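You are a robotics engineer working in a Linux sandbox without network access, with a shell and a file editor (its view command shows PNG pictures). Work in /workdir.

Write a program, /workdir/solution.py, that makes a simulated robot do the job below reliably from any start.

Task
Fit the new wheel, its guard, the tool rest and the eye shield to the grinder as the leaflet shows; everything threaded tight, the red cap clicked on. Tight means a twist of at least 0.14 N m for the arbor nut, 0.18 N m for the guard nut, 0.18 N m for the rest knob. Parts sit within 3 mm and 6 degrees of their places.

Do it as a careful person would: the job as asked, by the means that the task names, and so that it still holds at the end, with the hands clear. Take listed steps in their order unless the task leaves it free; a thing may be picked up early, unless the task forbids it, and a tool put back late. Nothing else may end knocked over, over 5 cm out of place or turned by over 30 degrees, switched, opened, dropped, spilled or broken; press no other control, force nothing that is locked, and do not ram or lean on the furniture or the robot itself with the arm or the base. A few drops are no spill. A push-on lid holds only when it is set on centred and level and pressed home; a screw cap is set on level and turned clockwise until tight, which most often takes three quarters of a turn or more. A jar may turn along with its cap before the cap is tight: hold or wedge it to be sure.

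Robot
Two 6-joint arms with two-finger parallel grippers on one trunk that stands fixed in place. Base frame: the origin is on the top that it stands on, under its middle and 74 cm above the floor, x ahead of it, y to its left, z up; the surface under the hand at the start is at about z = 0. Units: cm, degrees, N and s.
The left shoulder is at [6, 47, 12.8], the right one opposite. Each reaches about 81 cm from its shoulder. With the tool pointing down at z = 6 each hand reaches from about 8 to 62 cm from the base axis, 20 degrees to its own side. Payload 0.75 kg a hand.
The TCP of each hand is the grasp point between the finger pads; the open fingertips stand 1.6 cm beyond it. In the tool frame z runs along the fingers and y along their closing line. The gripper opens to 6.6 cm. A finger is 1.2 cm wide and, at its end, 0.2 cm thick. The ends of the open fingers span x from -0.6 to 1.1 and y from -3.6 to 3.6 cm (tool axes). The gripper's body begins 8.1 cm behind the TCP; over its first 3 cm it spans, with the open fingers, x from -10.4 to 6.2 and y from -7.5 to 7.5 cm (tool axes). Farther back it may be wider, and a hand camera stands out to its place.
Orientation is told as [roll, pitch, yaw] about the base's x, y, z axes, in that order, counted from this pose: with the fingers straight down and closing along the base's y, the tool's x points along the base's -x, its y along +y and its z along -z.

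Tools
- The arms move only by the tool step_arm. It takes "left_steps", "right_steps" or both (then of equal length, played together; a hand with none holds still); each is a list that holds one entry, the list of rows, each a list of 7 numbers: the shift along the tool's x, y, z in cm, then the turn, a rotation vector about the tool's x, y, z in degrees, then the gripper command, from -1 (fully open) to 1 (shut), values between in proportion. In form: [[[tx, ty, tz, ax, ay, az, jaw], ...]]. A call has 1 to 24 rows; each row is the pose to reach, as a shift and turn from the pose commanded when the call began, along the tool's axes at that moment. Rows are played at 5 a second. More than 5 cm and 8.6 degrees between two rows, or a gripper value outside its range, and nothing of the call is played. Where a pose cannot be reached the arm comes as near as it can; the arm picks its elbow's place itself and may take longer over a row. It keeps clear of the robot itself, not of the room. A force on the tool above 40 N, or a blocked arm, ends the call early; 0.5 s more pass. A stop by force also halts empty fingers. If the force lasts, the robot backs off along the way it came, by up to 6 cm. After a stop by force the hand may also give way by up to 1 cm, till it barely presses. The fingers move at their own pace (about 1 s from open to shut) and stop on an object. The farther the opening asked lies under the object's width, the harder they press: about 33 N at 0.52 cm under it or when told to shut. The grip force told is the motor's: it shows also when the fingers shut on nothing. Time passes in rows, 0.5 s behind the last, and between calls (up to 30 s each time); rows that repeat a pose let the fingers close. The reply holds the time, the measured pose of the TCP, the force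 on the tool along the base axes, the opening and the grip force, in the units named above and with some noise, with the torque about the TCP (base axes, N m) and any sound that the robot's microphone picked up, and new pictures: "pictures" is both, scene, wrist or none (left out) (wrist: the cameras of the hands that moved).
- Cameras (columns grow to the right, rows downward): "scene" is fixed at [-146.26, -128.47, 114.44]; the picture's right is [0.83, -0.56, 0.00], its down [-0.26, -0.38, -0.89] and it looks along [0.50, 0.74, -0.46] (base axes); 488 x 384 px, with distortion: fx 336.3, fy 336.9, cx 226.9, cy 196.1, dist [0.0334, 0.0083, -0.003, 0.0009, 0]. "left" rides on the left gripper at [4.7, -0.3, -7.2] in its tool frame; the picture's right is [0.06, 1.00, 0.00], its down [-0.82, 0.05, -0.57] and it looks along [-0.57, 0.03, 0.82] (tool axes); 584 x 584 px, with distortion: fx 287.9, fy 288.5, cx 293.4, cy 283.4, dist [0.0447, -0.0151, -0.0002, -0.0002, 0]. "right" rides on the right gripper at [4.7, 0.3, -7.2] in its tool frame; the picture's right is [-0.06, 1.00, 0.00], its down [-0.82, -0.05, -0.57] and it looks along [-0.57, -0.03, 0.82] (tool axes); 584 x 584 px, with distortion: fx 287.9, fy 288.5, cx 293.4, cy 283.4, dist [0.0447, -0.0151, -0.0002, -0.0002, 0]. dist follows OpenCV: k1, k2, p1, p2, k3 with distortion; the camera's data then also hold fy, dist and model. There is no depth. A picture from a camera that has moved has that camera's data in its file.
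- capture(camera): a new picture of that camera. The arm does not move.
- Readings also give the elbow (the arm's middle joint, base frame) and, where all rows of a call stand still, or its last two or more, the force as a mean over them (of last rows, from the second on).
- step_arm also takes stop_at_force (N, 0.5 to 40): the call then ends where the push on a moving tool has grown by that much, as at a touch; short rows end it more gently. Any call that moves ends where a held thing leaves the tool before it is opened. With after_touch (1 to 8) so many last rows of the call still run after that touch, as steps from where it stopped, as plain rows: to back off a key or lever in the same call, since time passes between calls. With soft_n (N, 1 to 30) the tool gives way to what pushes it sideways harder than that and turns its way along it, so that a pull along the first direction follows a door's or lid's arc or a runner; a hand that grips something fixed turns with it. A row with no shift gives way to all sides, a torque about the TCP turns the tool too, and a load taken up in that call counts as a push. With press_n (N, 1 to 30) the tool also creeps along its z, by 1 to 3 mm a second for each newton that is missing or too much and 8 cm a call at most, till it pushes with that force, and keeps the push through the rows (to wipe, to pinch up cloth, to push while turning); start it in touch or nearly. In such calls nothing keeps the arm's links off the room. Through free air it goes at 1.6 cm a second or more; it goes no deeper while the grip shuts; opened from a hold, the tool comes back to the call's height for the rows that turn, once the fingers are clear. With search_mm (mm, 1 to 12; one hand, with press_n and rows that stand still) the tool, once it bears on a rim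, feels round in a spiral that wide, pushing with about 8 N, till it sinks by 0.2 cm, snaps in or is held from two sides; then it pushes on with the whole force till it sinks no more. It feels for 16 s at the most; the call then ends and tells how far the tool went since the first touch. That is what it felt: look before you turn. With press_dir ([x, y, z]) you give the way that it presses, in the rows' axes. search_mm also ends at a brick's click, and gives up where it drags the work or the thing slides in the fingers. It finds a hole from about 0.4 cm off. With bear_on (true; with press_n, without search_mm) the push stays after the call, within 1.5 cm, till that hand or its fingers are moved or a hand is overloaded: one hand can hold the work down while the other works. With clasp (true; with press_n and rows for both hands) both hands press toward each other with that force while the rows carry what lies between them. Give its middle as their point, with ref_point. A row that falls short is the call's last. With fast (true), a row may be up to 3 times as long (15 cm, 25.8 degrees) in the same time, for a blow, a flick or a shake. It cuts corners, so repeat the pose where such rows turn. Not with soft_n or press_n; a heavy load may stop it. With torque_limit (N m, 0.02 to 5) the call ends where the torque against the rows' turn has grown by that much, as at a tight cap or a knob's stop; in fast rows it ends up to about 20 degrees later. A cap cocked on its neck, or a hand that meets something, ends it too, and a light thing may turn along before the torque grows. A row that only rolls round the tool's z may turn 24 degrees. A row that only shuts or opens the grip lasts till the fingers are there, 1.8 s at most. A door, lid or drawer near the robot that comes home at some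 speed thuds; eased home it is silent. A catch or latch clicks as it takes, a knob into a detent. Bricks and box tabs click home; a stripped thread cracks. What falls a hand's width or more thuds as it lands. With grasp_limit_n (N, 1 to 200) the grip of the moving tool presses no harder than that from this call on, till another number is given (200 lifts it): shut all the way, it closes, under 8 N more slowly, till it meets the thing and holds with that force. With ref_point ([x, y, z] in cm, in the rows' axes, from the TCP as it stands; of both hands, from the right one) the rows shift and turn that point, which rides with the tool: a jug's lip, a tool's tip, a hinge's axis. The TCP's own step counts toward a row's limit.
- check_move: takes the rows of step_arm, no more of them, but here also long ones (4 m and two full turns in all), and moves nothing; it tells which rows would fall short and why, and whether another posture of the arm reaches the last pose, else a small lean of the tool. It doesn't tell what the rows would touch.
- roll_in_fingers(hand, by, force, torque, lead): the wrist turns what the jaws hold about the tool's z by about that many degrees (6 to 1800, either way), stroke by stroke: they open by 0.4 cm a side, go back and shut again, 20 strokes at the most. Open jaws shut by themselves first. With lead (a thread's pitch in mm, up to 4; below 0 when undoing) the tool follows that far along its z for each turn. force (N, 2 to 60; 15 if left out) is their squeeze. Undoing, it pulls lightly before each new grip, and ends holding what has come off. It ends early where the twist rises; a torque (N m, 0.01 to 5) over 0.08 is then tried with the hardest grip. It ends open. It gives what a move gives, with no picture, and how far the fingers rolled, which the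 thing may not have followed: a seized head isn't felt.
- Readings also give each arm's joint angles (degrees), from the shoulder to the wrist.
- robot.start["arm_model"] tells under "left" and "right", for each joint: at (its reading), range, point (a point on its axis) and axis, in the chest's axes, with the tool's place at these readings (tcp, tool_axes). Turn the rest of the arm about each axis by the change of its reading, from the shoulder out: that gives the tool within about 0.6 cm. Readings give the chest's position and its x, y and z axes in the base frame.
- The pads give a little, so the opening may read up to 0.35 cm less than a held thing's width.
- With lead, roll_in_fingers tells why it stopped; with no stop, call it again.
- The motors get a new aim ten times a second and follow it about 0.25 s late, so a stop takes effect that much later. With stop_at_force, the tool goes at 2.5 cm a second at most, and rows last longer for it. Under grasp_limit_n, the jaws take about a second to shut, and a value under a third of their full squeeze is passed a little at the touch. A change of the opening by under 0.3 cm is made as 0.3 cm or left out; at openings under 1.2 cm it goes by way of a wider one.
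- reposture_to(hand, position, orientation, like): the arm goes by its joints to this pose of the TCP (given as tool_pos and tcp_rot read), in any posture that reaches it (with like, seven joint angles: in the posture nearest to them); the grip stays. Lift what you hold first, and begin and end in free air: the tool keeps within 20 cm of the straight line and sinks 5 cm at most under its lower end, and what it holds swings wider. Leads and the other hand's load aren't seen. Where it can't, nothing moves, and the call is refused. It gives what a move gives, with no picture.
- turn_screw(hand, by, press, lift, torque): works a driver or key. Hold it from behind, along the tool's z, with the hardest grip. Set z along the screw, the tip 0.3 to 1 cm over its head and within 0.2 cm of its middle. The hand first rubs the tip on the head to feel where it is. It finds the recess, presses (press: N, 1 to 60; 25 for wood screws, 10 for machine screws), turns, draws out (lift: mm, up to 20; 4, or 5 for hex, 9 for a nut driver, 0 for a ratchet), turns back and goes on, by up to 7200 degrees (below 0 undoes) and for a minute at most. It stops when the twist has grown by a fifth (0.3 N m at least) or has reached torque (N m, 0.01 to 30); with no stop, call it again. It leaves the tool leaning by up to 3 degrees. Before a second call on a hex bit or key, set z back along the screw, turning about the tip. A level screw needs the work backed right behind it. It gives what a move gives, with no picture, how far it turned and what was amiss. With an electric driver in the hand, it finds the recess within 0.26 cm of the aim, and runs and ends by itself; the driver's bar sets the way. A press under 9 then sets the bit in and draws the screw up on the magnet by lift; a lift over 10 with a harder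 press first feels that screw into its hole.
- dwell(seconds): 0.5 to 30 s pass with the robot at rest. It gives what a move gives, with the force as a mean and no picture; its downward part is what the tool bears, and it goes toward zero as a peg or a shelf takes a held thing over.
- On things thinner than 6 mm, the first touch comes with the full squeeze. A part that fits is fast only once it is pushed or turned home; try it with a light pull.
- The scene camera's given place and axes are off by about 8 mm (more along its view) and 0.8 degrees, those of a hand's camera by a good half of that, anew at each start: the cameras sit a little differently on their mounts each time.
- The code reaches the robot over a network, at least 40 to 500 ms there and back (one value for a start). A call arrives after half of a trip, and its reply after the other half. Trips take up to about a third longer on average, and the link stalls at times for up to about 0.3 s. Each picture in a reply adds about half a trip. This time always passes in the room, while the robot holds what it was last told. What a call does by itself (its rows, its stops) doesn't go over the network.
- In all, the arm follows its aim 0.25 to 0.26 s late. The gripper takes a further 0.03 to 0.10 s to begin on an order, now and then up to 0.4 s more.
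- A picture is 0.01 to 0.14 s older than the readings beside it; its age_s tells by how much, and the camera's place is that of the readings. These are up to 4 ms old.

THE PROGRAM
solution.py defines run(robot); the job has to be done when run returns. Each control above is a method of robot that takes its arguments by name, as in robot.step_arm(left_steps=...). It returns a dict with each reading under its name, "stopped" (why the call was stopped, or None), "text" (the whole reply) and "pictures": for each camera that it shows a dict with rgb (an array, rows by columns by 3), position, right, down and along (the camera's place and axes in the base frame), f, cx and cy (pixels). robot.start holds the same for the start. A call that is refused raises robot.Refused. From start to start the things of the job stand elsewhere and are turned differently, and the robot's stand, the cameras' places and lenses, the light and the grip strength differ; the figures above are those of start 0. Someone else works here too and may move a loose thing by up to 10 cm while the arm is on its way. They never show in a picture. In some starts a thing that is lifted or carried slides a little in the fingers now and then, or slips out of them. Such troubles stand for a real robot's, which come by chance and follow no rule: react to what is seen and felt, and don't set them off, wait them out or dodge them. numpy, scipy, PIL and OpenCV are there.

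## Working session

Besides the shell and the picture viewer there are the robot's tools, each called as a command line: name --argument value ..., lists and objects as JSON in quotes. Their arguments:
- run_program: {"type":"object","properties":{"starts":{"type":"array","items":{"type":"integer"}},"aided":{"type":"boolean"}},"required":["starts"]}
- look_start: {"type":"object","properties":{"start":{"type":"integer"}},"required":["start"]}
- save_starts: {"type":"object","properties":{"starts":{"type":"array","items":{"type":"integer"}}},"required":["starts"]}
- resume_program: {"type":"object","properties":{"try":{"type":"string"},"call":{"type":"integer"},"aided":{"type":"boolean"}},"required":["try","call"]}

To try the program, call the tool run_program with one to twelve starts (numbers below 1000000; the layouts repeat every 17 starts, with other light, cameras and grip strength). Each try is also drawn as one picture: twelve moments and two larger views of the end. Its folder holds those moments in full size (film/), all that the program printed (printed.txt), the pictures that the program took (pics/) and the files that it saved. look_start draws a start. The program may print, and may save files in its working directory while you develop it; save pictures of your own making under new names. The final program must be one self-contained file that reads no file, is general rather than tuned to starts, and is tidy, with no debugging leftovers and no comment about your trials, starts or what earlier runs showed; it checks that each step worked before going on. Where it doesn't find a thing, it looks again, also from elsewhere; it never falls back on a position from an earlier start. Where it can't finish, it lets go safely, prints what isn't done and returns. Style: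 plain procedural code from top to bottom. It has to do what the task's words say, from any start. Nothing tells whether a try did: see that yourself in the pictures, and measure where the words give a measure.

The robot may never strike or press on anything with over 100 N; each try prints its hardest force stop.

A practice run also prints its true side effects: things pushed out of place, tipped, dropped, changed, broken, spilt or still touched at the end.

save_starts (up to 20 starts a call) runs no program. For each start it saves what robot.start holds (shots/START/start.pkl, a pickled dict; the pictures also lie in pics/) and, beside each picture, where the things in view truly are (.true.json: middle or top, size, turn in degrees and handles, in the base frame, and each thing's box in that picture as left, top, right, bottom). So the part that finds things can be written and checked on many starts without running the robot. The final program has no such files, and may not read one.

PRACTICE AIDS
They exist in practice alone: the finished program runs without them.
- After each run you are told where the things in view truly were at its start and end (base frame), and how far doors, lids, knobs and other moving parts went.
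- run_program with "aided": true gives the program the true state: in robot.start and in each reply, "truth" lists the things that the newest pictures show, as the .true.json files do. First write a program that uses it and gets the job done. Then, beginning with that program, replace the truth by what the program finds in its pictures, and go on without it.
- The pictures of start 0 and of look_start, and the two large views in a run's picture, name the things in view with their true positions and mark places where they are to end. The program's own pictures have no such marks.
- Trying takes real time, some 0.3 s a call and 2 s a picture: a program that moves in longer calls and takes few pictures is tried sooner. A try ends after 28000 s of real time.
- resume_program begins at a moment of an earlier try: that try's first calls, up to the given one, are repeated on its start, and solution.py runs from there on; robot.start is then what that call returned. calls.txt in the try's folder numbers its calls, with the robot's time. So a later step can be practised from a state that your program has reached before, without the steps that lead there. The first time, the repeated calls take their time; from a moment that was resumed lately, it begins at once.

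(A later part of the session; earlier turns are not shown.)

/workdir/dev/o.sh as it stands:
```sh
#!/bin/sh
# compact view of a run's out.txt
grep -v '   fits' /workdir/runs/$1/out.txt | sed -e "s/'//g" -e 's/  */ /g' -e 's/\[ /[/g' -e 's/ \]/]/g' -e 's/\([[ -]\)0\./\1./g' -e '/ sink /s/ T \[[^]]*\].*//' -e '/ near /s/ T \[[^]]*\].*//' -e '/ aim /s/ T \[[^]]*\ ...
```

```bash
cd /workdir; for s in 106 107 108; do echo == $s; grep -n -E '####|LOST|search|no plan|=====|STEP|END|seen' runs/021_start$s/out.txt | sed -e "s/'//g" -e 's/  */ /g' | cut -c1-200 | awk '/####/{p=1} p' | head -48; done
```

```text
== 106
58:73 #### drop collar 4.0
59:73 LOST right [37.49 -4.75 21.33] l2.5 y47
61:78 search collar [37.49 -4.75 21.33] 3 [] true [37.4, -4.9] z12.8 y126 t0
62:83 search collar [40.39 -1.78 13. ] 3 [(0.75, [37.5 -4.68 12.88] l1.5 y0), (0.74, [37.5 -4.68 12.89] l1.8 y0), (0.74, [37.49 -4.69 12.86] l3.3 y-0)] true [37.4, -4.9] z12.8 y126 t0
63:83 ===== collar 3.73 right 20.0 [37.5 -4.68 12.88] l1.5 y60 429 63
83:104 seen 0.68 [0.01 0.02 0.13] rot [0. 0.2 0. ] true [40.3, -2.0] z12.9 y128 t0
84:104 STEP 2 collar 496
85:104 ===== flange 1.67 left -30.0 [37.22 8.91 -0. ] l0.0 y60 498 66
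90:115 #### drop flange 0.0
91:115 LOST left [40.28 -1.69 20.74] l0.2 y97
92:121 search flange [40.28 -1.69 20.74] 3 [] true [40.3, -2.0] z13.9 y93 t0
93:125 search flange [40.39 -1.78 14. ] 3 [(0.42, [40.4 -1.75 14.06] l0.3 y-0), (0.42, [40.41 -1.75 14.06] l0.3 y0), (0.42, [40.4 -1.75 14.07] l0.2 y1)] true [40.3, -2.0] z13.9 y93 t0
94:125 ===== flange 1.85 right -30.0 [29.42 5.28 -0. ] l0.0 y-180 578 81
112:148 seen 0.61 [0.08 0.09 0.83] rot [-0.5 0.2 0. ] true [40.3, -2.0] z13.9 y93 t0
126:161 seen 0.59 [0.05 0.11 0.83] rot [-0.9 0.2 0. ] true [40.3, -2.0] z13.9 y93 t0
140:174 seen 0.6 [0.06 0.09 0.82] rot [ 0. 0.4 -0. ] true [40.3, -2.0] z13.9 y93 t0
155:188 seen 0.59 [0.07 0.09 0.8 ] rot [-1.2 0.5 -0. ] true [40.3, -2.0] z13.9 y96 t0
169:201 seen 0.62 [0.07 0.08 0.83] rot [-0.4 0.2 -0. ] true [40.3, -2.0] z13.9 y95 t0
183:214 seen 0.61 [0.07 0.08 0.83] rot [-0.3 0.1 -0. ] true [40.3, -1.9] z13.9 y96 t0
186:225 ===== flange 0.54 right 20.0 [19.96 -4.09 0. ] l0.0 y-60 916 91
222:255 seen 0.66 [-0.04 -0.01 0.86] rot [ 0.4 0.3 -0. ] true [40.3, -1.9] z13.9 y96 t0
238:270 seen 0.73 [0.02 0.07 0.87] rot [0.2 0.1 0. ] true [40.3, -1.9] z13.9 y97 t0
252:283 seen 0.72 [0.02 0.07 0.87] rot [0.2 0.1 0. ] true [40.3, -1.9] z13.9 y97 t0
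264:298 ===== flange 0.54 right 20.0 [20.04 -3.98 0. ] l0.0 y0 1164 100
293:324 seen 0.71 [0.04 0.04 0.86] rot [0.1 0.2 0. ] true [40.3, -1.9] z13.9 y97 t0
326:348 seen 0.72 [0.03 0.04 0.87] rot [0.1 0.2 0. ] true [40.3, -1.9] z13.9 y97 t0
339:364 ===== flange 0.54 right 20.0 [20.08 -3.95 0. ] l0.0 y0 1355 108
357:383 seen 0.74 [-0.02 0.06 0.87] rot [ 0. -0.1 0. ] true [40.3, -1.9] z13.9 y97 t0
371:396 seen 0.72 [0.02 0.05 0.87] rot [0.1 0.1 0. ] true [40.3, -1.9] z13.9 y97 t0
387:411 seen 0.69 [-0.03 0.03 0.87] rot [ 0.1 0.1 -0. ] true [40.3, -1.9] z13.9 y92 t0
412:431 seen 0.7 [0.03 0.05 0.87] rot [0.1 0.2 0. ] true [40.3, -1.9] z13.9 y92 t0
429:447 seen 0.68 [-0.01 0.01 0.86] rot [ 0.2 0.1 -0. ] true [40.3, -1.9] z13.9 y92 t0
432:457 ===== flange 0.54 right 20.0 [20.08 -4.12 0. ] l0.0 y0 1636 120
467:485 seen 0.71 [-0.02 0.02 0.87] rot [ 0.1 0.1 -0. ] true [40.3, -1.9] z13.9 y92 t0
492:505 seen 0.72 [0. 0.06 0.87] rot [-0.1 0.1 0. ] true [40.3, -1.9] z13.9 y91 t0
509:521 seen 0.73 [0.02 0.07 0.88] rot [0.2 0.1 0. ] true [40.3, -1.9] z13.9 y92 t0
512:531 ===== flange 0.54 right 20.0 [20.1 -4.09 0. ] l0.0 y0 1861 129
541:557 seen 0.7 [ 0.03 -0.02 0.87] rot [0.3 0.3 0. ] true [40.3, -1.9] z13.9 y92 t0
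574:581 seen 0.68 [-0.01 -0.01 0.87] rot [ 0.3 0.2 -0. ] true [40.3, -1.9] z13.9 y92 t0
586:596 ===== flange 0.54 right 20.0 [20.13 -3.95 0. ] l0.0 y0 2060 137
613:620 seen 0.69 [-0.05 -0.02 0.86] rot [ 0.4 0. -0. ] true [40.3, -1.9] z13.9 y92 t0
629:635 seen 0.72 [0.04 0.05 0.87] rot [ 0.1 0.1 -0. ] true [40.3, -1.9] z13.9 y92 t0
643:648 seen 0.68 [-0.03 -0. 0.86] rot [ 0.2 -0. -0. ] true [40.3, -1.9] z13.9 y92 t0
658:662 seen 0.7 [-0.01 0.03 0.87] rot [ 0. -0. -0.] true [40.3, -1.9] z13.9 y93 t0
675:678 seen 0.72 [0.02 0.05 0.88] rot [0.2 0. 0. ] true [40.3, -1.9] z13.9 y94 t0
678:688 ===== flange 0.54 right 20.0 [20.07 -3.75 0. ] l0.0 y0 2419 146
701:711 seen 0.69 [0.04 0.05 0.84] rot [0.3 0. 0. ] true [40.4, -2.0] z13.9 y94 t0
726:731 seen 0.71 [0.04 0.07 0.84] rot [-0. 0. 0.] true [40.3, -1.9] z13.9 y94 t0
== 107
67:84 #### drop flange 0.7
68:84 LOST left [35.12 3.96 20.71] l0.1 y-34
69:88 search flange [35.12 3.96 20.71] 3 [(0.05, [26.49 -4.12 -0. ] l0.0 y-0), (0.04, [28.32 -2.13 0. ] l0.0 y-0)] true [31.3, 7.1] z12.5 y-57 t173
70:93 search flange [35.48 3.4 14. ] 3 [(0.77, [31.51 7.58 12.91] l6.5 y-0), (0.77, [31.51 7.58 12.92] l6.4 y-0), (0.76, [31.51 7.58 12.91] l5.9 y-0)] true [31.3, 7.1] z12.5 y-57 t173
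71:93 ===== flange 1.45 left 10.0 [31.51 7.58 12.91] l6.5 y-60 504 67
90:113 seen 0.72 [ 0. -0.02 0.07] rot [ 0. 0. -0.] true [35.3, 3.0] z13.9 y-56 t180
91:113 STEP 3 flange 570
92:113 ===== bush 3.7 left 50.0 [26.8 6.07 0. ] l0.0 y-12 572 70
97:123 #### drop bush 5.3
98:123 LOST left [40.43 5.54 27.33] l6.0 y-2
100:129 search bush [40.43 5.54 27.33] 3 [(0.25, [53.57 0.99 0. ] l0.0 y0), (0.23, [51.83 0.88 1.18] l96.7 y169), (0.12, [52.33 0.65 0. ] l0.0 y0)] true [40.5, 4.9] z12.8 y-88 t0
101:134 search bush [35.48 3.4 14.8 ] 3 [(0.89, [40.65 5.29 12.89] l1.2 y0), (0.89, [40.65 5.29 12.89] l1.0 y-0), (0.89, [40.64 5.28 12.89] l1.4 y-0)] true [40.5, 4.9] z12.8 y-88 t0
102:134 ===== bush 1.29 left 20.0 [40.65 5.29 12.89] l1.2 y-72 643 81
120:153 seen 0.78 [ 0.01 -0. 0.02] rot [-0.8 0. 0. ] true [35.3, 3.0] z14.7 y-99 t0
121:153 STEP 4 bush 705
122:153 ===== wheel 2.57 left 10.0 [45.15 42.93 3. ] l0.0 y48 706 84
127:162 #### drop wheel 0.0
128:162 LOST left [35.41 3.42 20.52] l0.6 y84
129:167 search wheel [35.41 3.42 20.52] 3 [(0.19, [58.11 24.92 3. ] l0.0 y-0)] true [35.3, 2.9] z14.7 y-48 t0
130:173 search wheel [35.48 3.4 14.8 ] 3 [(0.83, [35.46 3.34 14.71] l0.2 y0), (0.83, [35.45 3.34 14.71] l0.2 y0), (0.83, [35.45 3.34 14.71] l0.2 y-0)] true [35.3, 2.9] z14.7 y-48 t0
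131:176 search block [45.15 42.93 0. ] 3 [(0.76, [45.17 42.93 -0. ] l0.0 y0), (0.31, [43.83 43.77 3.3 ] l122.1 y-101), (0.31, [44.12 44.18 3.38] l119.7 y-131)] true [45.3, 42.5] z0.0 y-86 t0
132:179 search block [45.17 42.93 1.11] 3 [(0.77, [45.17 42.98 -0. ] l0.0 y0), (0.25, [45.2 44.32 3. ] l169.5 y0), (0.25, [44.88 44.41 3.26] l123.7 y-148)] true [45.3, 42.5] z0.0 y-86 t0
133:179 STEP 5 wheel 818
134:179 ===== flange 0.33 left 20.0 [33.52 18.3 0. ] l0.0 y-156 818 96
139:187 #### drop flange 7.7
140:187 LOST left [35.27 11.14 19.91] l5.2 y-118
142:192 search flange [35.27 11.14 19.91] 3 [(0.8, [36.18 15.98 -0. ] l0.0 y-0), (0.75, [36.23 15.89 0.66] l176.5 y0), (0.35, [36.33 16.26 1.96] l75.3 y-22)] true [36.1, 15.6] z0.0 y47 t0
143:196 search flange [36.18 15.98 0.34] 3 [(0.76, [36.19 16. 0. ] l0.0 y-0), (0.7, [36.18 16.04 0.71] l179.7 y-0), (0.23, [36.93 17.74 2.03] l103.9 y-82)] true [36.1, 15.6] z0.0 y47 t0
144:196 ===== flange 0.83 left -20.0 [36.19 16. 0. ] l0.0 y84 895 100
164:218 seen 0.79 [-0.01 -0.01 0.07] rot [ 0.4 -0.4 -0. ] true [35.3, 3.0] z16.3 y47 t0
165:218 STEP 6 flange 986
166:218 ===== arbor nut 1.34 left 30.0 [24.31 -6. 0. ] l0.0 y12 988 104
171:227 #### drop arbor nut 11.5
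172:227 LOST left [28.21 -5.57 18.6 ] l10.7 y-5
174:232 search arbor nut [28.21 -5.57 18.6 ] 3 [(0.84, [11.02 -8.69 0. ] l0.0 y-0), (0.5, [11.29 -8.14 1.43] l106.0 y162), (0.49, [11.42 -9.13 1.57] l105.8 y51)] true [10.7, -8.8] z0.0 y54 t180
175:237 search arbor nut [11.02 -8.69 0.6 ] 3 [(0.69, [10.99 -8.71 -0. ] l0.0 y0), (0.34, [10.96 -8.76 1.22] l92.2 y175), (0.34, [11. -8.63 1.36] l90.5 y-17)] true [10.7, -8.8] z0.0 y54 t180
176:237 ===== arbor nut 0.25 left 20.0 [10.99 -8.71 -0. ] l0.0 y-144 1069 110
252:337 STEP 7 arbor nut 1651
253:337 ===== sleeve 2.53 right 40.0 [ 24.66 -23.99 -0. ] l0.0 y132 1651 114
258:346 #### drop sleeve 1.9
259:346 LOST right [43.38 1.48 19.81] l4.1 y53
261:352 search sleeve [43.38 1.48 19.81] 3 [(0.62, [47.54 0.28 0.37] l89.6 y13), (0.58, [48.73 -4.09 0.36] l90.6 y-160), (0.56, [50.06 -7.1 0.32] l10.9 y0)] true [48.1, -2.3] z-0.2 y-163 t90
262:355 search sleeve [48.17 -1.87 0.39] 2 [(0.64, [47.74 0.27 0.43] l90.3 y18), (0.64, [48.96 -4.11 0.4 ] l89.7 y-166), (0.63, [50.2 -8.14 0.05] l13.2 y2)] true [48.1, -2.3] z-0.2 y-163 t90
263:355 ===== sleeve 2.53 right 40.0 [ 27.44 -20.88 -0. ] l0.0 y-60 1723 120
283:377 seen 0.77 [-0.01 0.03 0.08] rot [-0.2 0.1 -0. ] true [43.4, 3.1] z12.8 y106 t0
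284:377 STEP 8 sleeve 1793
285:377 ===== sleeve 2.62 right 40.0 [ 26.09 -38.31 -0. ] l0.0 y-72 1794 122
305:401 seen 0.83 [ 0.02 0.05 -0.03] rot [-1. 0. -0.] true [31.9, 10.4] z12.8 y6 t0
== 108
66:89 #### drop collar 2.7
67:89 LOST left [32.84 2.14 20.84] l1.2 y-68
68:93 search collar [32.84 2.14 20.84] 3 [] true [28.7, 1.3] z12.5 y-67 t180
69:97 search collar [35.45 2.87 13. ] 3 [(0.76, [28.86 1.14 12.62] l1.2 y-0), (0.76, [28.87 1.15 12.61] l1.1 y-0), (0.75, [28.87 1.15 12.61] l1.1 y-0)] true [28.7, 1.3] z12.5 y-67 t180
70:97 ===== collar 2.54 left 20.0 [28.86 1.14 12.62] l1.2 y-12 508 71
90:118 seen 0.75 [ 0.02 -0.11 -0.02] rot [0.4 0.2 0. ] true [35.3, 3.0] z12.9 y-126 t180
91:118 STEP 2 collar 581
92:118 ===== flange 0.22 left 20.0 [ 8.36 8.46 -0. ] l0.0 y168 583 73
112:142 seen 0.76 [-0.01 0.01 0.06] rot [-0.4 -0. 0. ] true [35.3, 3.0] z13.9 y18 t0
113:142 STEP 3 flange 653
114:142 ===== bush 0.84 right 30.0 [ 11.58 -20.85 0. ] l0.0 y0 653 76
131:161 seen 0.77 [ 0.03 -0.01 0.03] rot [-0. 0.1 -0. ] true [35.3, 3.0] z14.7 y-106 t0
132:161 STEP 4 bush 707
133:161 ===== wheel 2.64 left 10.0 [30.35 41.26 3. ] l0.0 y48 709 79
150:180 seen 0.67 [-0.06 -0.05 -0.07] rot [ 0. -0. -0.] true [35.2, 2.9] z14.7 y-70 t0
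151:180 STEP 5 wheel 781
152:180 ===== flange 1.45 left -30.0 [33.1 14.18 -0. ] l0.0 y36 782 82
172:203 seen 0.81 [ 0.01 -0.06 0.04] rot [-0.3 -0.3 -0. ] true [35.3, 3.0] z16.3 y-147 t0
173:203 STEP 6 flange 866
174:203 ===== arbor nut 0.25 left 20.0 [18.13 4.69 0. ] l0.0 y48 867 85
209:246 STEP 7 arbor nut 1146
210:246 ===== sleeve 1.43 left 30.0 [ 12.76 -12.3 -0. ] l0.0 y-132 1146 87
252:280 seen 0.88 [ 0.03 -0.08 -0.03] rot [ 0.1 0. -0. ] true [43.4, 2.9] z12.8 y-68 t0
253:280 STEP 8 sleeve 1255
254:280 ===== sleeve 2.52 right 40.0 [ 36.49 -46.12 -0. ] l0.0 y84 1255 91
272:300 seen 0.81 [ 0.01 0.04 -0.03] rot [-0.4 0.3 0. ] true [31.9, 10.4] z12.8 y73 t0
273:300 STEP 9 sleeve 1327
274:300 ===== sleeve 6.21 right -30.0 [ 15.91 -39.51 0. ] l0.0 y24 1331 97
283:313 #### drop sleeve 1.2
284:313 LOST right [32.09 -5.82 20.27] l2.9 y-150
286:318 search sleeve [32.09 -5.82 20.27] 3 [(0.6, [31.57 -6.14 1.47] l106.4 y51), (0.57, [ 30.87 -10.48 0.27] l79.5 y113), (0.39, [30.33 -6.65 -0. ] l0.0 y0)] true [30.9, -8.3] z-0.3 y133 t111
287:322 search sleeve [31.22 -8.27 0.83] 3 [(0.58, [30.97 -6.11 0.78] l95.2 y17), (0.5, [ 30.72 -10.5 0.27] l85.1 y123), (0.44, [32.19 -6.58 0.93] l93.0 y12)] true [30.9, -8.3] z-0.3 y133 t111
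288:322 ===== sleeve 3.64 right -55.0 [30.97 -6.11 0.78] l95.2 y17 True 1404 105
294:338 search sleeve [ 12.06 -21.93 -0.16] 3 [(0.62, [ 11.21 -25.58 0.37] l89.6 y166), (0.54, [ 12.13 -21.15 0.28] l89.9 y-12), (0.54, [ 33.23 -22.54 0. ] l0.0 y0)] true [11.7, -23.2] z-0.2 y170 t90
295:343 search sleeve [ 11.68 -23.38 0.38] 3 [(0.63, [ 12.26 -21.05 0.76] l90.0 y-11), (0.62, [ 11.43 -25.49 0.72] l90.1 y172), (0.59, [ 12.31 -21.06 0.83] l90.5 y-9)] true [11.7, -23.2] z-0.2 y170 t9
296:343 ===== sleeve 0.25 right -130.0 [ 12.26 -21.05 0.76] l90.0 y-11 True 1483 110
304:361 search sleeve [ 11.99 -22.03 4.66] 3 [(0.82, [ 12.11 -22.01 -0. ] l0.0 y0), (0.49, [ 33.24 -22.44 0. ] l0.0 y0), (0.38, [-0.39 -4.88 1.2 ] l0.0 y-0)] true [12.0, -21.9] z0.0 y23 t180
305:366 search sleeve [ 12.11 -22.01 2.25] 3 [(0.79, [ 12.09 -22.03 0. ] l0.0 y-0), (0.15, [ 13.02 -13.56 0.62] l85.0 y-44), (0.14, [ 12.6 -21.94 0.52] l82.0 y-106)] true [12.0, -21.9] z0.0 y23 t180
306:366 ===== sleeve 0.56 right 10.0 [ 12.09 -22.03 0. ] l0.0 y-0 1555 114
326:387 seen 0.79 [ 0.02 -0. -0.05] rot [-0.3 0.4 0. ] true [31.9, -4.3] z12.8 y70 t180
327:387 STEP 10 sleeve 1636
328:387 ===== hood 1.15 right 30.0 [ 38.5 -17.79 -0. ] l0.0 y1 1637 117
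348:408 seen 0.69 [-0.04 -0.02 -0.06] rot [ 0.1 0.4 -0.2] true [37.2, 2.9] z12.9 y-90 t0
349:408 STEP 11 hood 1732
350:408 ===== guard nut 2.11 left 30.0 [ 20.68 -10.08 0. ] l0.0 y-0 1735 123
357:418 LOST left [ 20.35 -10.23 6.01] l0.5 y-0
358:426 search guard nut [ 20.35 -10.23 6.01] 3 [(0.87, [20.69 -9.8 0.47] l44.6 y-44), (0.86, [20.72 -9.81 0.45] l44.5 y-70), (0.86, [20.69 -9.79 0.44] l44.5 y-62)] true [20.5, -9.1] z-0.8 y-47 t44
359:430 search guard nut [20.53 -9.08 1.22] 3 [(0.79, [20.54 -9.73 0.33] l43.8 y-40), (0.78, [20.56 -9.73 0.31] l43.6 y-55), (0.49, [20.54 -9. 0. ] l0.0 y-0)] true [20.5, -9.1] z-0.8 y-47 t44
```

```bash
cd /workdir; sh dev/o.sh 021_start108 200 | sed -n '/^408 /,$p' | head -70; echo; sh dev/o.sh 021_start107 200 | sed -n '/^237 /,/^337 /p' | awk 'NR<32 || NR>68'; sh dev/o.sh 021_start107 200 | tail -22
```

```text
408 seen .69 [-.04 -.02 -.06] rot [.1 .4 -.2] true [37.2 2.9] z12.9 y-90 t0
408 STEP 11 hood 1732
408 ===== guard nut 2.11 left 30.0 [20.68 -10.08 .] l0.0 y-0 1735 123
411 close .74 .84 [20.37 -10.15 .] l0.0 y0 true [20.5 -10.0] z0.0 y-58 t0
412 close .57 .72 [20.32 -10.14 -.] l0.0 y0 true [20.5 -10.0] z0.0 y-58 t0
414 near [.01 -.16 .29] F [-.3 2.9 1.5]
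415 near [.06 -.09 .19] F [-.5 7.5 .9]
416 near [.04 .01 -.14] F [.6 -4. .7]
418 ! step_arm stopped in row 10 (left hand): the held thing left the tool; the commanded pose is now the measured one
418 LOST left [20.35 -10.23 6.01] l0.5 y-0
426 search guard nut [20.35 -10.23 6.01] 3 [(0.87 [20.69 -9.8 .47] l44.6 y-44) (0.86 [20.72 -9.81 .45] l44.5 y-70) (0.86 [20.69 -9.79 .44] l44.5 y-62)] true [20.5 -9.1] z-.8 y-47 t44
430 search guard nut [20.53 -9.08 1.22] 3 [(0.79 [20.54 -9.73 .33] l43.8 y-40) (0.78 [20.56 -9.73 .31] l43.6 y-55) (0.49 [20.54 -9. .] l0.0 y-0)] true [20.5 -9.1] z-.8 y-47 t44
430 ===== guard nut 2.52 left 40.0 [49.74 -.24 -.] l0.0 y-96 1804 130
432 close .77 .79 [49.75 -.07 -.] l0.0 y-96 true [49.6 .0] z0.0 y-19 t0
433 close .8 .67 [49.76 -.08 -.] l0.0 y-96 true [49.6 .0] z0.0 y-19 t0
435 near [.15 -.18 -.08] F [-.7 . .4]
437 picked F [11. -8. -1.1] T [.05 .07 -.06] w 2.43 [.07 . -.17] rot [.7 .1 -.1]
438 #### drop guard nut .0
438 LOST left [43.42 2.74 21.14] l0.5 y-12
444 search guard nut [43.42 2.74 21.14] 3 [] true [43.4 3.0] z18.2 y62 t0
448 search guard nut [43.55 2.9 17.7] 3 [(0.93 [43.53 2.91 18.29] l0.3 y0) (0.93 [43.53 2.91 18.3] l0.2 y0) (0.93 [43.53 2.91 18.3] l0.1 y-0)] true [43.4 3.0] z18.2 y62 t0
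448 ===== guard nut 2.08 left 30.0 [43.53 2.91 18.29] l0.3 y-60 1886 152
451 close .79 .87 [43.35 2.86 18.29] l0.3 y-60 true [43.4 3.0] z18.2 y62 t0
452 close .63 .89 [43.34 2.88 18.29] l0.3 y-60 true [43.4 3.0] z18.2 y62 t0
454 near [.11 -.05 .4] F [-1.7 2.6 .9]
455 near [-. -.05 .17] F [-.4 .8 .8]
456 near [.08 .02 .1] F [-1.4 .7 .5]
458 ! step_arm stopped in row 9 (left hand): the held thing left the tool; the commanded pose is now the measured one
458 LOST left [43.57 2.86 22.05] l0.8 y-60
464 search guard nut [43.57 2.86 22.05] 3 [] true [43.4 3.0] z18.2 y55 t0
468 search guard nut [43.55 2.9 17.7] 3 [(0.94 [43.54 2.91 18.29] l0.3 y0) (0.94 [43.53 2.9 18.29] l0.5 y0) (0.94 [43.54 2.9 18.29] l0.5 y-0)] true [43.4 3.0] z18.2 y55 t0
468 ===== guard nut 2.08 left 30.0 [43.54 2.91 18.29] l0.3 y-60 1977 173
471 close .79 .88 [43.38 2.86 18.29] l0.3 y-60 true [43.4 3.0] z18.2 y55 t0
472 close .61 .9 [43.32 2.86 18.29] l0.3 y-60 true [43.4 3.0] z18.2 y55 t0
474 near [.01 -.06 -.1] F [-2. 4.3 -.7]
476 ! step_arm stopped in row 10 (left hand): the held thing left the tool; the commanded pose is now the measured one
476 LOST left [43.56 2.61 22.] l1.3 y-60
482 search guard nut [43.56 2.61 22.] 3 [] true [43.4 3.0] z18.2 y49 t0
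486 search guard nut [43.55 2.9 17.7] 3 [(0.94 [43.54 2.92 18.28] l0.2 y-0) (0.94 [43.54 2.92 18.28] l0.1 y0) (0.94 [43.54 2.92 18.28] l0.2 y-0)] true [43.4 3.0] z18.2 y49 t0
486 ===== guard nut 2.14 left 30.0 [43.54 2.92 18.28] l0.2 y-60 2070 195
489 close .79 .91 [43.35 2.87 18.28] l0.2 y-60 true [43.4 3.0] z18.2 y49 t0
490 close .66 .88 [43.36 2.87 18.28] l0.2 y-60 true [43.4 3.0] z18.2 y49 t0
492 near [.03 -.03 -.16] F [-6.5 7.4 -2.2]
494 ! step_arm stopped in row 10 (left hand): the held thing left the tool; the commanded pose is now the measured one
494 LOST left [43.52 2.63 22.35] l1.5 y-60
500 search guard nut [43.52 2.63 22.35] 3 [] true [43.4 3.0] z18.2 y50 t0
504 search guard nut [43.55 2.9 17.7] 3 [(0.93 [43.53 2.9 18.28] l0.4 y0) (0.93 [43.54 2.9 18.28] l0.4 y0) (0.93 [43.54 2.91 18.28] l0.3 y0)] true [43.4 3.0] z18.2 y50 t0
504 ===== guard nut 2.08 left 30.0 [43.53 2.9 18.28] l0.4 y-60 2153 214
507 close .82 .92 [43.37 2.85 18.28] l0.4 y-60 true [43.4 3.0] z18.2 y50 t0
508 close .65 .91 [43.34 2.86 18.28] l0.4 y-60 true [43.4 3.0] z18.2 y50 t0
510 near [.08 -.07 .02] F [-3.8 5. -.6]
512 ! step_arm stopped in row 10 (left hand): the held thing left the tool; the commanded pose is now the measured one
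512 LOST left [43.73 2.75 22.19] l1.5 y-60
518 search guard nut [43.73 2.75 22.19] 3 [] true [43.4 3.0] z18.2 y46 t0
522 search guard nut [43.55 2.9 17.7] 3 [(0.93 [43.53 2.91 18.29] l0.3 y0) (0.93 [43.53 2.92 18.28] l0.2 y0) (0.93 [43.53 2.92 18.29] l0.3 y0)] true [43.4 3.0] z18.2 y46 t0
522 ===== guard nut 2.08 left 30.0 [43.53 2.91 18.29] l0.3 y-60 2243 233
525 close .8 .93 [43.37 2.87 18.29] l0.3 y-60 true [43.4 3.0] z18.2 y46 t0
526 close .61 .89 [43.35 2.91 18.29] l0.3 y-60 true [43.4 3.0] z18.2 y46 t0
528 near [-.05 . .13] F [-2.9 2.4 .2]
529 near [.09 . .13] F [-6.2 7.9 -2.8]
530 near [.09 -.01 -.08] F [3.3 -2.9 3.1]
532 ! step_arm stopped in row 10 (left hand): the held thing left the tool; the commanded pose is now the measured one
532 LOST left [43.51 2.55 22.13] l1.5 y-60
538 search guard nut [43.51 2.55 22.13] 3 [] true [43.4 3.0] z18.2 y46 t0
542 search guard nut [43.55 2.9 17.7] 3 [(0.94 [43.53 2.92 18.29] l0.2 y0) (0.93 [43.53 2.91 18.29] l0.5 y0) (0.93 [43.53 2.91 18.29] l0.4 y-0)] true [43.4 3.0] z18.2 y46 t0
542 ===== guard nut 2.08 left 30.0 [43.53 2.92 18.29] l0.2 y-60 2356 254
545 close .81 .87 [43.35 2.88 18.29] l0.2 y-60 true [43.4 3.0] z18.2 y46 t0
546 close .66 .92 [43.35 2.88 18.29] l0.2 y-60 true [43.4 3.0] z18.2 y46 t0
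548 near [-.1 -.13 .01] F [-3.5 3.9 -.1]
550 ! step_arm stopped in row 10 (left hand): the held thing left the tool; the commanded pose is now the measured one

237 search arbor nut [11.02 -8.69 .6] 3 [(0.69 [10.99 -8.71 -.] l0.0 y0) (0.34 [10.96 -8.76 1.22] l92.2 y175) (0.34 [11. -8.63 1.36] l90.5 y-17)] true [10.7 -8.8] z0.0 y54 t180
237 ===== arbor nut .25 left 20.0 [10.99 -8.71 -.] l0.0 y-144 1069 110
242 close .64 .6 [11.13 -8.42 -.] l0.0 y-144 true [10.7 -8.8] z0.0 y54 t180
243 close .55 .62 [11.18 -8.38 -.] l0.0 y-144 true [10.7 -8.8] z0.0 y54 t180
245 near [.02 .07 -.08] F [.2 .8 2.8]
247 picked F [-.4 1.9 -5.] T [-.2 -.03 .08] w 2.83 [-. . -.08] rot [-.1 .3 .3]
251 measured .64 [.23 -.02 -.13 .11 .43 -.] [35.67 3.35 19.45] l0.8 y-12 true [35.5 2.9] z19.3 y-174 t179
251 aim [.19 -.06 2.25] rot [-.2 .8 -.3] F [5.4 -10.7 3.7]
252 sink 18.45 [-.06 .07 1.29] F [5.4 -10.3 3.2]
253 sink 17.65 [-.05 .12 .64] F [3.8 -6. 2.2]
254 measured .67 [-.01 -.03 -.07 .48 2.69 -.01] [35.47 3.51 17.71] l2.7 y-11 true [35.3 3.1] z17.7 y-174 t180
254 down True
255 swing 48.0 -120.0
256 turned 0 .59 0 -119 .15 F [-8.3 7.6 -5.4] T [-.1 -.15 .06] w 2.83 true [35.3 3.1] z17.5 y66 t177
258 nut .54 [-.01 .01 -.05] rot [-. . -.]
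258 mend [-.09 .05 .52]
260 turned 1 .0 48 -27 .15 F [5.4 -8.6 3.4] T [.22 .11 .] w 2.91 true [35.3 2.9] z17.5 y-10 t180
262 turned 2 .0 13 -62 .15 F [-6.1 7.5 -4.9] T [-.14 -.17 .06] w 2.83 true [35.3 3.1] z17.3 y-90 t180
264 turned 3 .0 -23 -97 .15 F [-6.2 6.8 -3.6] T [-.08 -.16 .05] w 2.9 true [35.3 3.0] z17.1 y-165 t180
266 turned 4 .0 35 -40 .15 F [4.6 -7.9 3.4] T [.26 .11 .01] w 2.86 true [35.3 2.9] z17.2 y120 t180
267 nut .64 [-.03 -.03 -.14] rot [. -. .]
268 turned 5 .0 0 -75 .15 F [-7. 7.7 -3.9] T [-.11 -.14 .08] w 2.83 true [35.3 3.0] z17.1 y45 t180
269 mend [-.17 .08 .4]
271 turned 6 .0 -36 -110 .15 F [-7.6 8.5 -.6] T [-.04 -.14 .13] w 2.9 true [35.3 2.9] z17.1 y-29 t180
273 turned 7 .0 22 -53 .15 F [-1. -.5 -2.1] T [-.05 -.07 .03] w 2.86 true [35.3 3.0] z17.2 y-105 t180
275 turned 8 .0 -13 -88 .15 F [-6.6 8.2 -4.6] T [-.09 -.14 .08] w 2.83 true [35.3 3.1] z17.1 y-178 t180
276 nut .53 [.01 .01 -.09] rot [. .1 .]
277 turned 9 .0 44 -30 .15 F [5.2 -8.3 2.4] T [.24 .09 .] w 2.9 true [35.3 2.9] z17.2 y107 t179
279 turned 10 .0 9 -66 .15 F [-6.1 7.3 -3.7] T [-.12 -.17 .03] w 2.83 true [35.3 2.9] z17.1 y31 t179
280 mend [-. .03 .34]
282 turned 11 .0 -26 -101 .15 F [-7.2 8.4 -4.] T [-.07 -.16 .08] w 2.83 true [35.3 3.0] z17.1 y-41 t180
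381 close .75 .75 [25.99 -38.27 -.] l0.0 y-72 true [25.6 -38.5] z0.0 y-131 t0
382 close .69 .72 [26.01 -38.32 -.] l0.0 y-72 true [25.6 -38.5] z0.0 y-131 t0
384 near [-.06 -.01 .] F [.2 2.2 2.9]
386 picked F [.1 -.7 -4.5] T [.11 -.09 .09] w 1.15 [.02 . -.16] rot [-.2 .1 .1]
391 measured .71 [-.03 -.03 .02 -.06 .09 -.] [32.09 10.92 19.37] l0.5 y73 true [31.9 10.5] z19.1 y10 t1
391 aim [.08 .19 6.47] rot [-.5 -.1 .1] F [6.9 11.2 3.6]
391 floor .0
392 sink 18.85 [.01 -.11 6.37] F [6.2 12.6 3.8]
393 sink 17.8 [-.03 -.11 5.11] F [6.1 11.9 3.2]
394 measured .79 [.08 .13 .02 2.38 -1.07 .02] [31.99 10.75 17.9] l2.8 y72 true [31.8 10.2] z17.8 y7 t2
395 sink 15.7 [-.05 -.03 3.19] F [1.9 4.7 3.5]
396 sink 13.89 [-.02 .03 1.] F [1.9 4.6 3.7]
397 sink 13.2 [-.04 .05 .5] F [2.2 4.5 4.7]
398 sink 12.8 [-.03 .05 .11] F [1.9 4.7 5.1]
399 sink 12.8 [-.02 .04 .07] F [.8 1.9 2.3]
399 down True
401 seen .83 [.02 .05 -.03] rot [-1. . -.] true [31.9 10.4] z12.8 y6 t0
401 STEP 9 sleeve 1867
401 no plan
406 search block [45.17 42.98 -.] 3 [(0.77 [45.2 42.91 -.] l0.0 y-0) (0.31 [44.12 44.22 3.32] l120.7 y-137) (0.31 [43.8 43.5 3.23] l123.2 y-93)] true [45.3 42.5] z0.0 y-86 t0
409 search block [45.2 42.91 1.11] 3 [(0.78 [45.19 42.97 -.] l0.0 y-0) (0.26 [45.23 44.39 3.02] l170.4 y1) (0.25 [43.86 42.99 3.42] l126.0 y-86)] true [45.3 42.5] z0.0 y-86 t0
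410 END 10 [arbor nut may be loose sleeve hood guard nut guard nut guard nut tool rest knob spark guard eye shield cap] 1909
```

```bash
cd /workdir; cat src/s7_plan.py src/s7b_right.py
```

```text
# ----------------------------------------------------------------------------- the job and how its parts are held

SHAFT = (0., 0.)
# In the leaflet's order: the kind, where it goes in the grinder's frame, its height there, and the heights at which it meets something on the way.
STEPS = [('bearing', SHAFT, 11.9, (SHAFT_TIP, 13.8)), ('guard back', SHAFT, PLATE, (STUD_TIP,)), ('collar', SHAFT, 13., (SHAFT_TIP, 13.8)),
         ('flange', SHAFT, 14., (SHAFT_TIP,)), ('bush', SHAFT, 14.8, (SHAFT_TIP,)), ('wheel', SHAFT, 14.8, (SHAFT_TIP, 16.4)),
         ('flange', SHAFT, 16.4, (SHAFT_TIP,)), ('arbor nut', SHAFT, 17.2, (SHAFT_TIP,)), *[('sleeve', stud, 12.9, (STUD_TIP,)) for stud in STUDS],
         ('hood', SHAFT, 12.9, (STUD_TIP, 13.9)), *[('guard nut', stud, 17.7, (STUD_TIP,)) for stud in STUDS],
         ('tool rest', REST_SCREW, PLATE, (14.1, 13.5)), ('knob', REST_SCREW, 13.3, (14.1,)), ('spark guard', POST, PLATE, (POST_TIP, 18.2)),
         ('eye shield', POST, 13.4, (POST_TIP, 18.2)), ('cap', POST, 18.2, (POST_TIP,))]
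# Parts that go over more than one pin, with their holes; threaded parts, with their pitch and the twist asked for (N m).
HOLES = {'guard back': STUDS, 'hood': STUDS, 'tool rest': [(0., 0.), (0., 2.4)]}
THREADS = {'arbor nut': (.18, .14), 'guard nut': (.1, .18), 'knob': (.1, .18)}
# A grip: its middle, the direction of the faces gripped (None: any), their distance, how low the fingers go on the upright part, and what speaks against it.
GRIPS = {'bearing': [((0., 0., .55), None, 3.5, .3, 0.)], 'guard back': [((0., 0., 1.), None, 4.75, .42, 0.)], 'collar': [((0., 0., .5), None, 2.5, .2, 0.)],
         'flange': [((0., 0., .33), None, 4.4, .05, 0.)], 'bush': [((0., 0., .75), None, 2.5, .45, 0.)], 'wheel': [((0., 3.7, 1.5), 0., 5.1, .85, 0.)],
         'arbor nut': [((0., 0., .6), None, 3., .25, 0.)], 'sleeve': [((0., 0., 3.2), None, 1.3, 2.8, 0.)], 'hood': [((0., 0., 5.5), None, 4.4, 4.95, 0.)],
         'guard nut': [((0., 0., 1.1), None, 2.58, .38, 0.)], 'tool rest': [((.7, 3.985, 3.7), 0., .47, 3.4, 0.)],
         'knob': [((0., 0., 1.85), 45., 2.75, 1.2, 0.), ((0., 0., 1.85), None, 2.75, 1.2, 2.)], 'spark guard': [((1.75, -1.75, 3.), -45., .28, 2.5, 0.)],
         'eye shield': [((.15, 0., 3.5), 0., 1.7, 3.3, 0.), ((0., .15, 3.5), 90., 1.7, 3.3, 0.), ((-2.1, -1.76, 3.5), 40., .3, 3., 1.5)],
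         'cap': [((0., 0., .7), None, 1.7, .3, 0.)], 'block': [((0., 0., 2.3), None, 4.4, 1.8, 0.)]}
TILTS, FINE_TILTS = (0., 10., 20., 30., 40., 50., -10., -20., -30.), np.arange(-40., 51., 5.)
TURN_STEP, BACK_OFF, EASE, THREAD_GAP = 12., 6., .25, .55
grasp_lists, failed_picks = {}, []


def seat_of(step):
    return compose(scene['grinder'], upright(*step[1], step[2]))


def stands_of(kind, pose):
    """The turns of a part about its own axis in which it looks the same."""
    repeats = LOOKS[kind][1]
    return [(pose[0], pose[1] @ rot_z(turn)) for turn in np.arange(0., 360., 360. / repeats if repeats else TURN_STEP)]


def grasp_pose(middle, lowest, azimuth, tilt):
    """The tool's pose in the part's frame. Leaning fingers grip nearer to their lower corner."""
    axes, toward_corner = tool_axes(azimuth, tilt), .28 * np.clip(tilt / 25, -1, 1)
    height = lowest + (.52 - abs(toward_corner)) * abs(math.sin(math.radians(tilt)))
    return np.array([*middle[:2], height]) - axes @ (FINGERTIP + (toward_corner, 0., 0.)), axes


def spares_part(kind, pose, width):
    """Whether the open hand, at a pose in the part's frame, stays clear of the part."""
    balls = hand_balls(min(OPEN, width + 1.))
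    balls[:, 3] *= balls[:, 2] < 0
    return clearance(balls, [shifted(pose, 40 * UP)], [(SHAPES[kind], upright(0., 0., 40.))])[0] > -.03


def tilt_cost(kind, tilt):
    """What speaks against leaning fingers; one that leans in the wheel's hole wedges itself out of it."""
    return (max(0., abs(tilt) - 10) / (5. if kind == 'wheel' else 22.)) ** 2 + .5 * (tilt < 0)


def grasps_of(kind, cramped=False):
    """The ways to hold an upright part; for a cramped place more of them, with less room to spare."""
    if (kind, cramped) not in grasp_lists:
        grasps, repeats = grasp_lists.setdefault((kind, cramped), []), LOOKS[kind][1]
        for middle, direction, width, lowest, drawback in GRIPS[kind]:
            any_side = np.arange(0., 360. / repeats, TURN_STEP) if repeats else np.arange(0., TURN_STEP, 4. if cramped else TURN_STEP)
            for azimuth in any_side if direction is None else (direction, direction + 180.):
                for tilt in FINE_TILTS if cramped or kind == 'wheel' else TILTS:
                    pose = grasp_pose(middle, lowest, azimuth, tilt)
                    if spares_part(kind, pose, width):
                        grasps.append({'pose': pose, 'width': width, 'tilt': tilt, 'cost': tilt_cost(kind, tilt) + drawback, 'leeway': .3 * cramped})
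    return grasp_lists[kind, cramped]


def backed(pose, by):
    return shifted(pose, -by * pose[1][:, 2])


def pick_path(tool):
    return [tool, tool, backed(tool, 1.), backed(tool, 2.5), backed(tool, BACK_OFF)]


def lift_path(kind, grasp, tool, obstacles):
    """The way up for the tool with a part: straight if there is room, else back along the fingers, else None."""
    hold = invert(grasp['pose'])
    lifted = shifted(tool, (2.2 if kind == 'sleeve' and compose(tool, hold)[0][2] > .9 else .8) * UP)
    for way, balls in ((UP, hand_balls(grasp['width'], 3)), (-tool[1][:, 2], np.zeros((0, 4)))):
        path = [lifted, shifted(lifted, 2. * way), shifted(lifted, (BACK_OFF - 1.) * way)]
        rooms = clearance(np.vstack([part_balls(kind, hold), balls]), [tool] + path[1:], obstacles)
        if rooms[1:].min() > min(.1, rooms[0] - .1):
            return path
    return None


def place_path(tool, rise):
    return [shifted(tool, height * UP) for height in (0., .7, .7 + rise / 3, 2 * rise / 3, rise)] + [backed(tool, 2.), backed(tool, BACK_OFF)]


def rated(hand, stands, grasps, path_of, gaps, obstacles, carried=None):
    """For each grasp the best of the part's poses: (cost, that pose, opening)."""
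    best = [(math.inf, None, None)] * len(grasps)
    for width in {grasp['width'] for grasp in grasps}:
        options = []
        for index, grasp in enumerate(grasps):
            for stand in stands if grasp['width'] == width else ():
                path = path_of(compose(stand, grasp['pose']))
                cost = strain(hand, path[0])
                cost = cost if cost == math.inf else max(cost, *(strain(hand, tool) for tool in path[3:]))
                failures = sum(side == hand and norm(pose_error(tool, path[0]) / (3., 3., 3., 25., 25., 25.)) < 1 for side, tool in failed_picks)
                if cost < math.inf and failures < 3:
                    options.append((index, stand, path, cost + 4 * failures))
        for gap in gaps if options else ():
            opening = min(OPEN, width + 2 * gap)
            rooms = clearance(hand_balls(opening), [tool for option in options for tool in option[2]], obstacles).reshape(len(options), -1) + grasps[0]['leeway']
            for (index, stand, path, cost), crowded in zip(options, crowding(np.where(rooms[:, 0] > -.12, rooms[:, 1:].min(1), 0.))):
                cost = cost + crowded + 3 * (gaps[0] - gap)
                if (cost < best[index][0] and forearm_room(hand, [inverse(hand, path[0])], obstacles)[0] > 3.9
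                        and (carried is None or lift_path(carried, grasps[index], path[0], obstacles))):
                    best[index] = cost, stand, opening
    return best


def picks(hand, kind, stands, grasps, obstacles):
    return rated(hand, stands, grasps, pick_path, (.9, .45), obstacles, kind)


def release_pose(step):
    """Where the part is let go: at its seat, or as far down as the fingers can follow it."""
    return shifted(seat_of(step), {'bearing': .4, 'collar': .5, 'wheel': 1.3}.get(step[0], 0.) * UP)


def about(centre, tool, angle, drop=0.):
    """The tool's pose turned about an upright pin, and lowered."""
    return centre + rot_z(angle) @ (tool[0] - centre) - drop * UP, rot_z(angle) @ tool[1]


def swing(hand, centre, tool, opening, obstacles):
    """The angles, anticlockwise and clockwise, up to which the tool can be turned about a pin."""
    angles = np.arange(-168., 169., 6.)
    tools = [about(centre, tool, angle) for angle in angles]
    free = (np.array([strain(hand, pose) for pose in tools]) < 3.5) & (clearance(hand_balls(opening), tools, obstacles) > -.05)
    ends = [6. * np.argmin(np.r_[side, False]) for side in (free[angles > 0], free[angles < 0][::-1])]
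    return min(ends[0], max(84., 168. - ends[1])), -min(ends[1], max(84., 168. - ends[0]))


def placings(hand, step, grasps, obstacles):
    """For each grasp its best turn at the grinder. A nut is set on turned back, so that its first stroke is a long one."""
    kind, rise = step[0], max(step[3][0] + 2., 19.6) - release_pose(step)[0][2]
    gap = THREAD_GAP if kind in THREADS else EASE
    found = rated(hand, stands_of(kind, release_pose(step)), grasps, lambda tool: place_path(tool, rise), (gap,), obstacles)
    for index, (cost, stand, opening) in enumerate(found):
        if kind in THREADS and cost < math.inf:
            tool = compose(stand, grasps[index]['pose'])
            first, last = swing(hand, stand[0], tool, opening, obstacles)
            back = max(angle for angle in np.arange(0., .7 * first + 1., 6.) if angle == 0 or strain(hand, about(stand[0], tool, angle, -rise - 1.)) < 3.)
            found[index] = cost + 250 / (first - last + 5) - 1.4, (stand[0], rot_z(back) @ stand[1]), opening
    return found


def cheapest(moves):
    return min([*moves, {'cost': math.inf}], key=lambda move: move['cost'])


def best_move(hand, part, grasps, gives, obstacles):
    """The cheapest way for a hand to take a part with one of the grasps, each of which has its way to give it away."""
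    options = sorted(((grasp, give) for grasp, give in zip(grasps, gives) if give[0] < math.inf), key=lambda option: option[0]['cost'] + option[1][0])
    takes = picks(hand, part['kind'], stands_of(part['kind'], part['pose']), [grasp for grasp, _ in options], obstacles)
    moves = [{'cost': grasp['cost'] + take[0] + give[0], 'hand': hand, 'part': part, 'grasp': grasp, 'stand': take[1], 'opening': take[2], 'to': give[1]}
             for (grasp, give), take in zip(options, takes)]
    return cheapest(moves)


def free_spots(kind, obstacles):
    """Places between the arms where a part of the kind can be set down; the roomiest and handiest first."""
    radius = np.linalg.norm(SHAPES[kind]['edges'][:, :2], axis=1).max()
    spots = level_grid((12., -36.), (47., 37.), 2., 0.).reshape(-1, 3).astype(float)
    rings = np.vstack([np.c_[circle(reach)[::2], np.full(len(circle(reach)[::2]), height)] for reach in (.1, radius / 2, radius, radius + 3.) for height in (.5, 4., 11.)])
    room = distance_to(obstacles, spots[:, None] + rings).min(1)
    spots, chosen = spots[room > .3][np.argsort((np.linalg.norm(spots - (24., 0., 0.), axis=1) / 25 - room)[room > .3])], []
    for spot in spots:
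        if len(chosen) < 6 and all(norm(spot - before) > 9 for before in chosen):
            chosen.append(spot)
    return chosen


def plan_move(step, parts):
    """The next move toward a step: straight to the grinder if one grasp serves, else to a better place on the table."""
    kind, grasps = step[0], grasps_of(step[0])
    gives = {hand: placings(hand, step, grasps, things()) for hand in HANDS}
    best = cheapest(best_move(hand, part, grasps, gives[hand], things(part)) for hand in HANDS for part in parts)
    for cramped, part in ((cramped, part) for cramped in (False, True) for part in parts):
        if best['cost'] < (math.inf if cramped else 5.):
            break
        obstacles, usable = things(part), {}
        for hand in HANDS:
            ways = grasps_of(kind, cramped)
            costs = np.array([way['cost'] + take[0] for way, take in zip(ways, picks(hand, kind, stands_of(kind, part['pose']), ways, obstacles))])
            usable[hand] = [ways[index] for index in np.argsort(costs)[:12] if costs[index] < math.inf]
        for spot in free_spots(kind, obstacles) if any(usable.values()) else ():
            for yaw in np.arange(0., 360., 120. if len(grasps) > 100 else 30.) if 0 < LOOKS[kind][1] < 4 else (0.,):
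                there = {'kind': kind, 'pose': upright(*spot, yaw)}
                onward = 2.5 + min(best_move(hand, there, grasps, gives[hand], obstacles)['cost'] for hand in HANDS)
                for hand in HANDS if onward < best['cost'] else ():
                    move = best_move(hand, part, usable[hand], picks(hand, kind, stands_of(kind, there['pose']), usable[hand], obstacles), obstacles)
                    if move['cost'] + onward < best['cost']:
                        best = dict(move, cost=move['cost'] + onward, staged=True)
            if best['cost'] < 6.:
                return best
    return best


# ----------------------------------------------------------------------------- setting a fallen part upright

# Further grips, for parts that may lie on the faces by which they are mostly held; and where plates are gripped across their thickness.
SIDE_GRIPS = {'tool rest': [((0., 1., .35), 90., 2.8, 0., 0.), ((.73, 3.985, 3.5), 90., 4.27, 0., 1.)],
              'spark guard': [((-.45, -.22, .4), 0., 2.65, 0., 6.), ((.22, .45, .4), 90., 2.65, 0., 6.)]}
PLATES = {'spark guard': (-.1, .1, .4), 'tool rest': (0., 1.2, .35)}
LEANS, LYING_GAP = np.arange(-180., 180., 5.), .55


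def has_fallen(part):
    return lean_of(part['pose']) > (35. if part['kind'] in WIDE else LEVEL)


def closing_lines(kind, pose):
    """The lines along which the fingers can close on a part: (middle, axes with y along the line, width, drawback, the end that is to come up)."""
    centre, repeats = weight_centre(SHAPES[kind]), LOOKS[kind][1]
    middle = np.array(PLATES.get(kind, (0., 0., SHAPES[kind]['high'][2] / 2)))
    lines = [(middle, rot_x(side), 2 * middle[2], 1., 1) for side in (-90., 90.) if middle[2] < 1.]
    for middle, direction, width, _, drawback in GRIPS[kind] + SIDE_GRIPS.get(kind, []):
        if direction is not None:
            sides = direction + np.arange(0., 360., 90. if repeats == 4 else 180.)
        else:
            sides = heading(pose[1][2]) + np.arange(0., 360., 180. if is_aslant(pose) else 20.)
        lines += [(centre + end * (middle - centre), rot_z(side), width, drawback, end) for side in sides for end in (1, -1)[:1 + (kind == 'sleeve')]]
    return lines


def lying_grasps(kind, pose):
    """The ways to grip a part as it lies, with the fingers anywhere round their closing line and clear of the table."""
    grasps = []
    for middle, frame, width, drawback, end in closing_lines(kind, pose):
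        fingers = hand_balls(width + 2 * LYING_GAP)[:-len(BOX_BALLS), :3]
        for tilt in LEANS:
            axes = pose[1] @ frame @ tool_axes(0., tilt)
            position = pose[0] + pose[1] @ middle - axes @ (FINGERTIP - (0., 0., .6))
            rise = max(0., .05 - (position + fingers @ axes.T)[:, 2].min())
            at = compose(invert(pose), (position + rise * UP, axes))
            if axes[2, 2] < -.35 and abs(axes[2, 1]) < .8 and rise < .7 and spares_part(kind, at, width):
                grasps.append({'pose': at, 'width': width, 'tilt': tilt * (frame[2, 2] > .5), 'end': end, 'leeway': .3,
                               'cost': drawback + 2 * rise + 8 * axes[2, 1] ** 2})
    return grasps


@functools.lru_cache(None)
def outcomes(kind, azimuth, end):
    """For each lean toward an azimuth in which a part may be let go: its pose on the table, and the cost of its fall and of the work that is left then."""
    centre, index = weight_centre(SHAPES[kind]), np.arange(len(LEANS))
    turns = np.array([rot_y(lean) @ rot_z(-azimuth) for lean in LEANS])
    heights = -((corners_of(*SHAPES[kind]['solids']) - centre) @ turns[:, 2].T).min(0)
    for _ in LEANS:
        beside = (index[:, None] + (0, -1, 1)) % len(LEANS)
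        index = beside[np.arange(len(LEANS)), heights[beside].argmin(1)]
    left = np.abs(LEANS[index]) if end > 0 else 180. - np.abs(LEANS[index])
    left = np.minimum(left, 180. - left) if kind in REVERSIBLE else left
    cost = np.where(left < LEVEL, 0., 7. + left / 12)
    cost = sum(share * np.roll(cost, shift) for shift, share in zip(range(-2, 3), (.1, .2, .4, .2, .1)))
    return heights[:, None] * UP - turns @ centre, turns, cost + np.abs(wrap(LEANS - LEANS[index])) / 15


def releases(kind, grasp):
    """The poses, but for their place and turn on the table, in which a part held with the grasp can be let go: (cost, pose)."""
    (position, axes), balls, found = grasp['pose'], hand_balls(grasp['width'], 2), []
    about_line = heading(axes[:, 1]) + 90. if abs(axes[2, 1]) < .5 else heading(axes[:, 2])
    for azimuth in about_line + np.arange(0., 180., 45.):
        origins, turns, costs = outcomes(kind, round(azimuth) % 180, grasp['end'])
        heights = origins[:, 2] + (position + balls[:, :3] @ axes.T) @ turns[:, 2].T - balls[:, 3:]
        drops, (_, roll, down) = np.maximum(0., -heights[:-len(BOX_BALLS)].min(0)), -(turns[:, 2] @ axes).T
        costs = costs + 4 * drops + 3 * roll ** 2 + (np.maximum(0., .65 - down) / .3) ** 2
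        free = (drops < .7) & (heights[-len(BOX_BALLS):].min(0) + drops > -.25) & (down > .25)
        found += [(costs[index], (origins[index] + drops[index] * UP, turns[index])) for index in np.flatnonzero(free)]
    return found


def plan_righting(part):
    """The move that best turns a fallen part toward upright: picked up with the hand leaning one way, set down with it leaning the other."""
    kind, obstacles, options = part['kind'], things(part), []
    grasps = lying_grasps(kind, part['pose'])
    for hand in HANDS:
        takes = rated(hand, [part['pose']], grasps, pick_path, (LYING_GAP,), obstacles, kind)
        takes = sorted(zip(grasps, takes), key=lambda pair: pair[0]['cost'] + pair[1][0])
        for rank, (grasp, take) in enumerate(takes):
            alike = any(all(before[key] == grasp[key] for key in ('tilt', 'width', 'end')) for before, _ in takes[:rank])
            if take[0] < math.inf and not (alike and LOOKS[kind][1] != 1):
                options += [(grasp['cost'] + take[0] + cost, hand, grasp, take[2], rest) for cost, rest in releases(kind, grasp)]
    best, spots = {'cost': math.inf}, free_spots(kind, obstacles)
    for rank, (cost, hand, grasp, opening, rest) in enumerate(sorted(options, key=lambda option: option[0])[:600]):
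        if cost < best['cost'] - .5 and (rank < 150 or best['cost'] == math.inf):
            stands = [compose(upright(*spot, yaw), rest) for spot in spots for yaw in np.arange(0., 360., 20.)]
            give, stand, _ = rated(hand, stands, [grasp], pick_path, (.6,), obstacles, kind)[0]
            if cost + give < best['cost']:
                best = {'cost': cost + give, 'hand': hand, 'part': part, 'grasp': grasp, 'stand': part['pose'], 'opening': opening, 'to': stand, 'staged': True}
    return best
```

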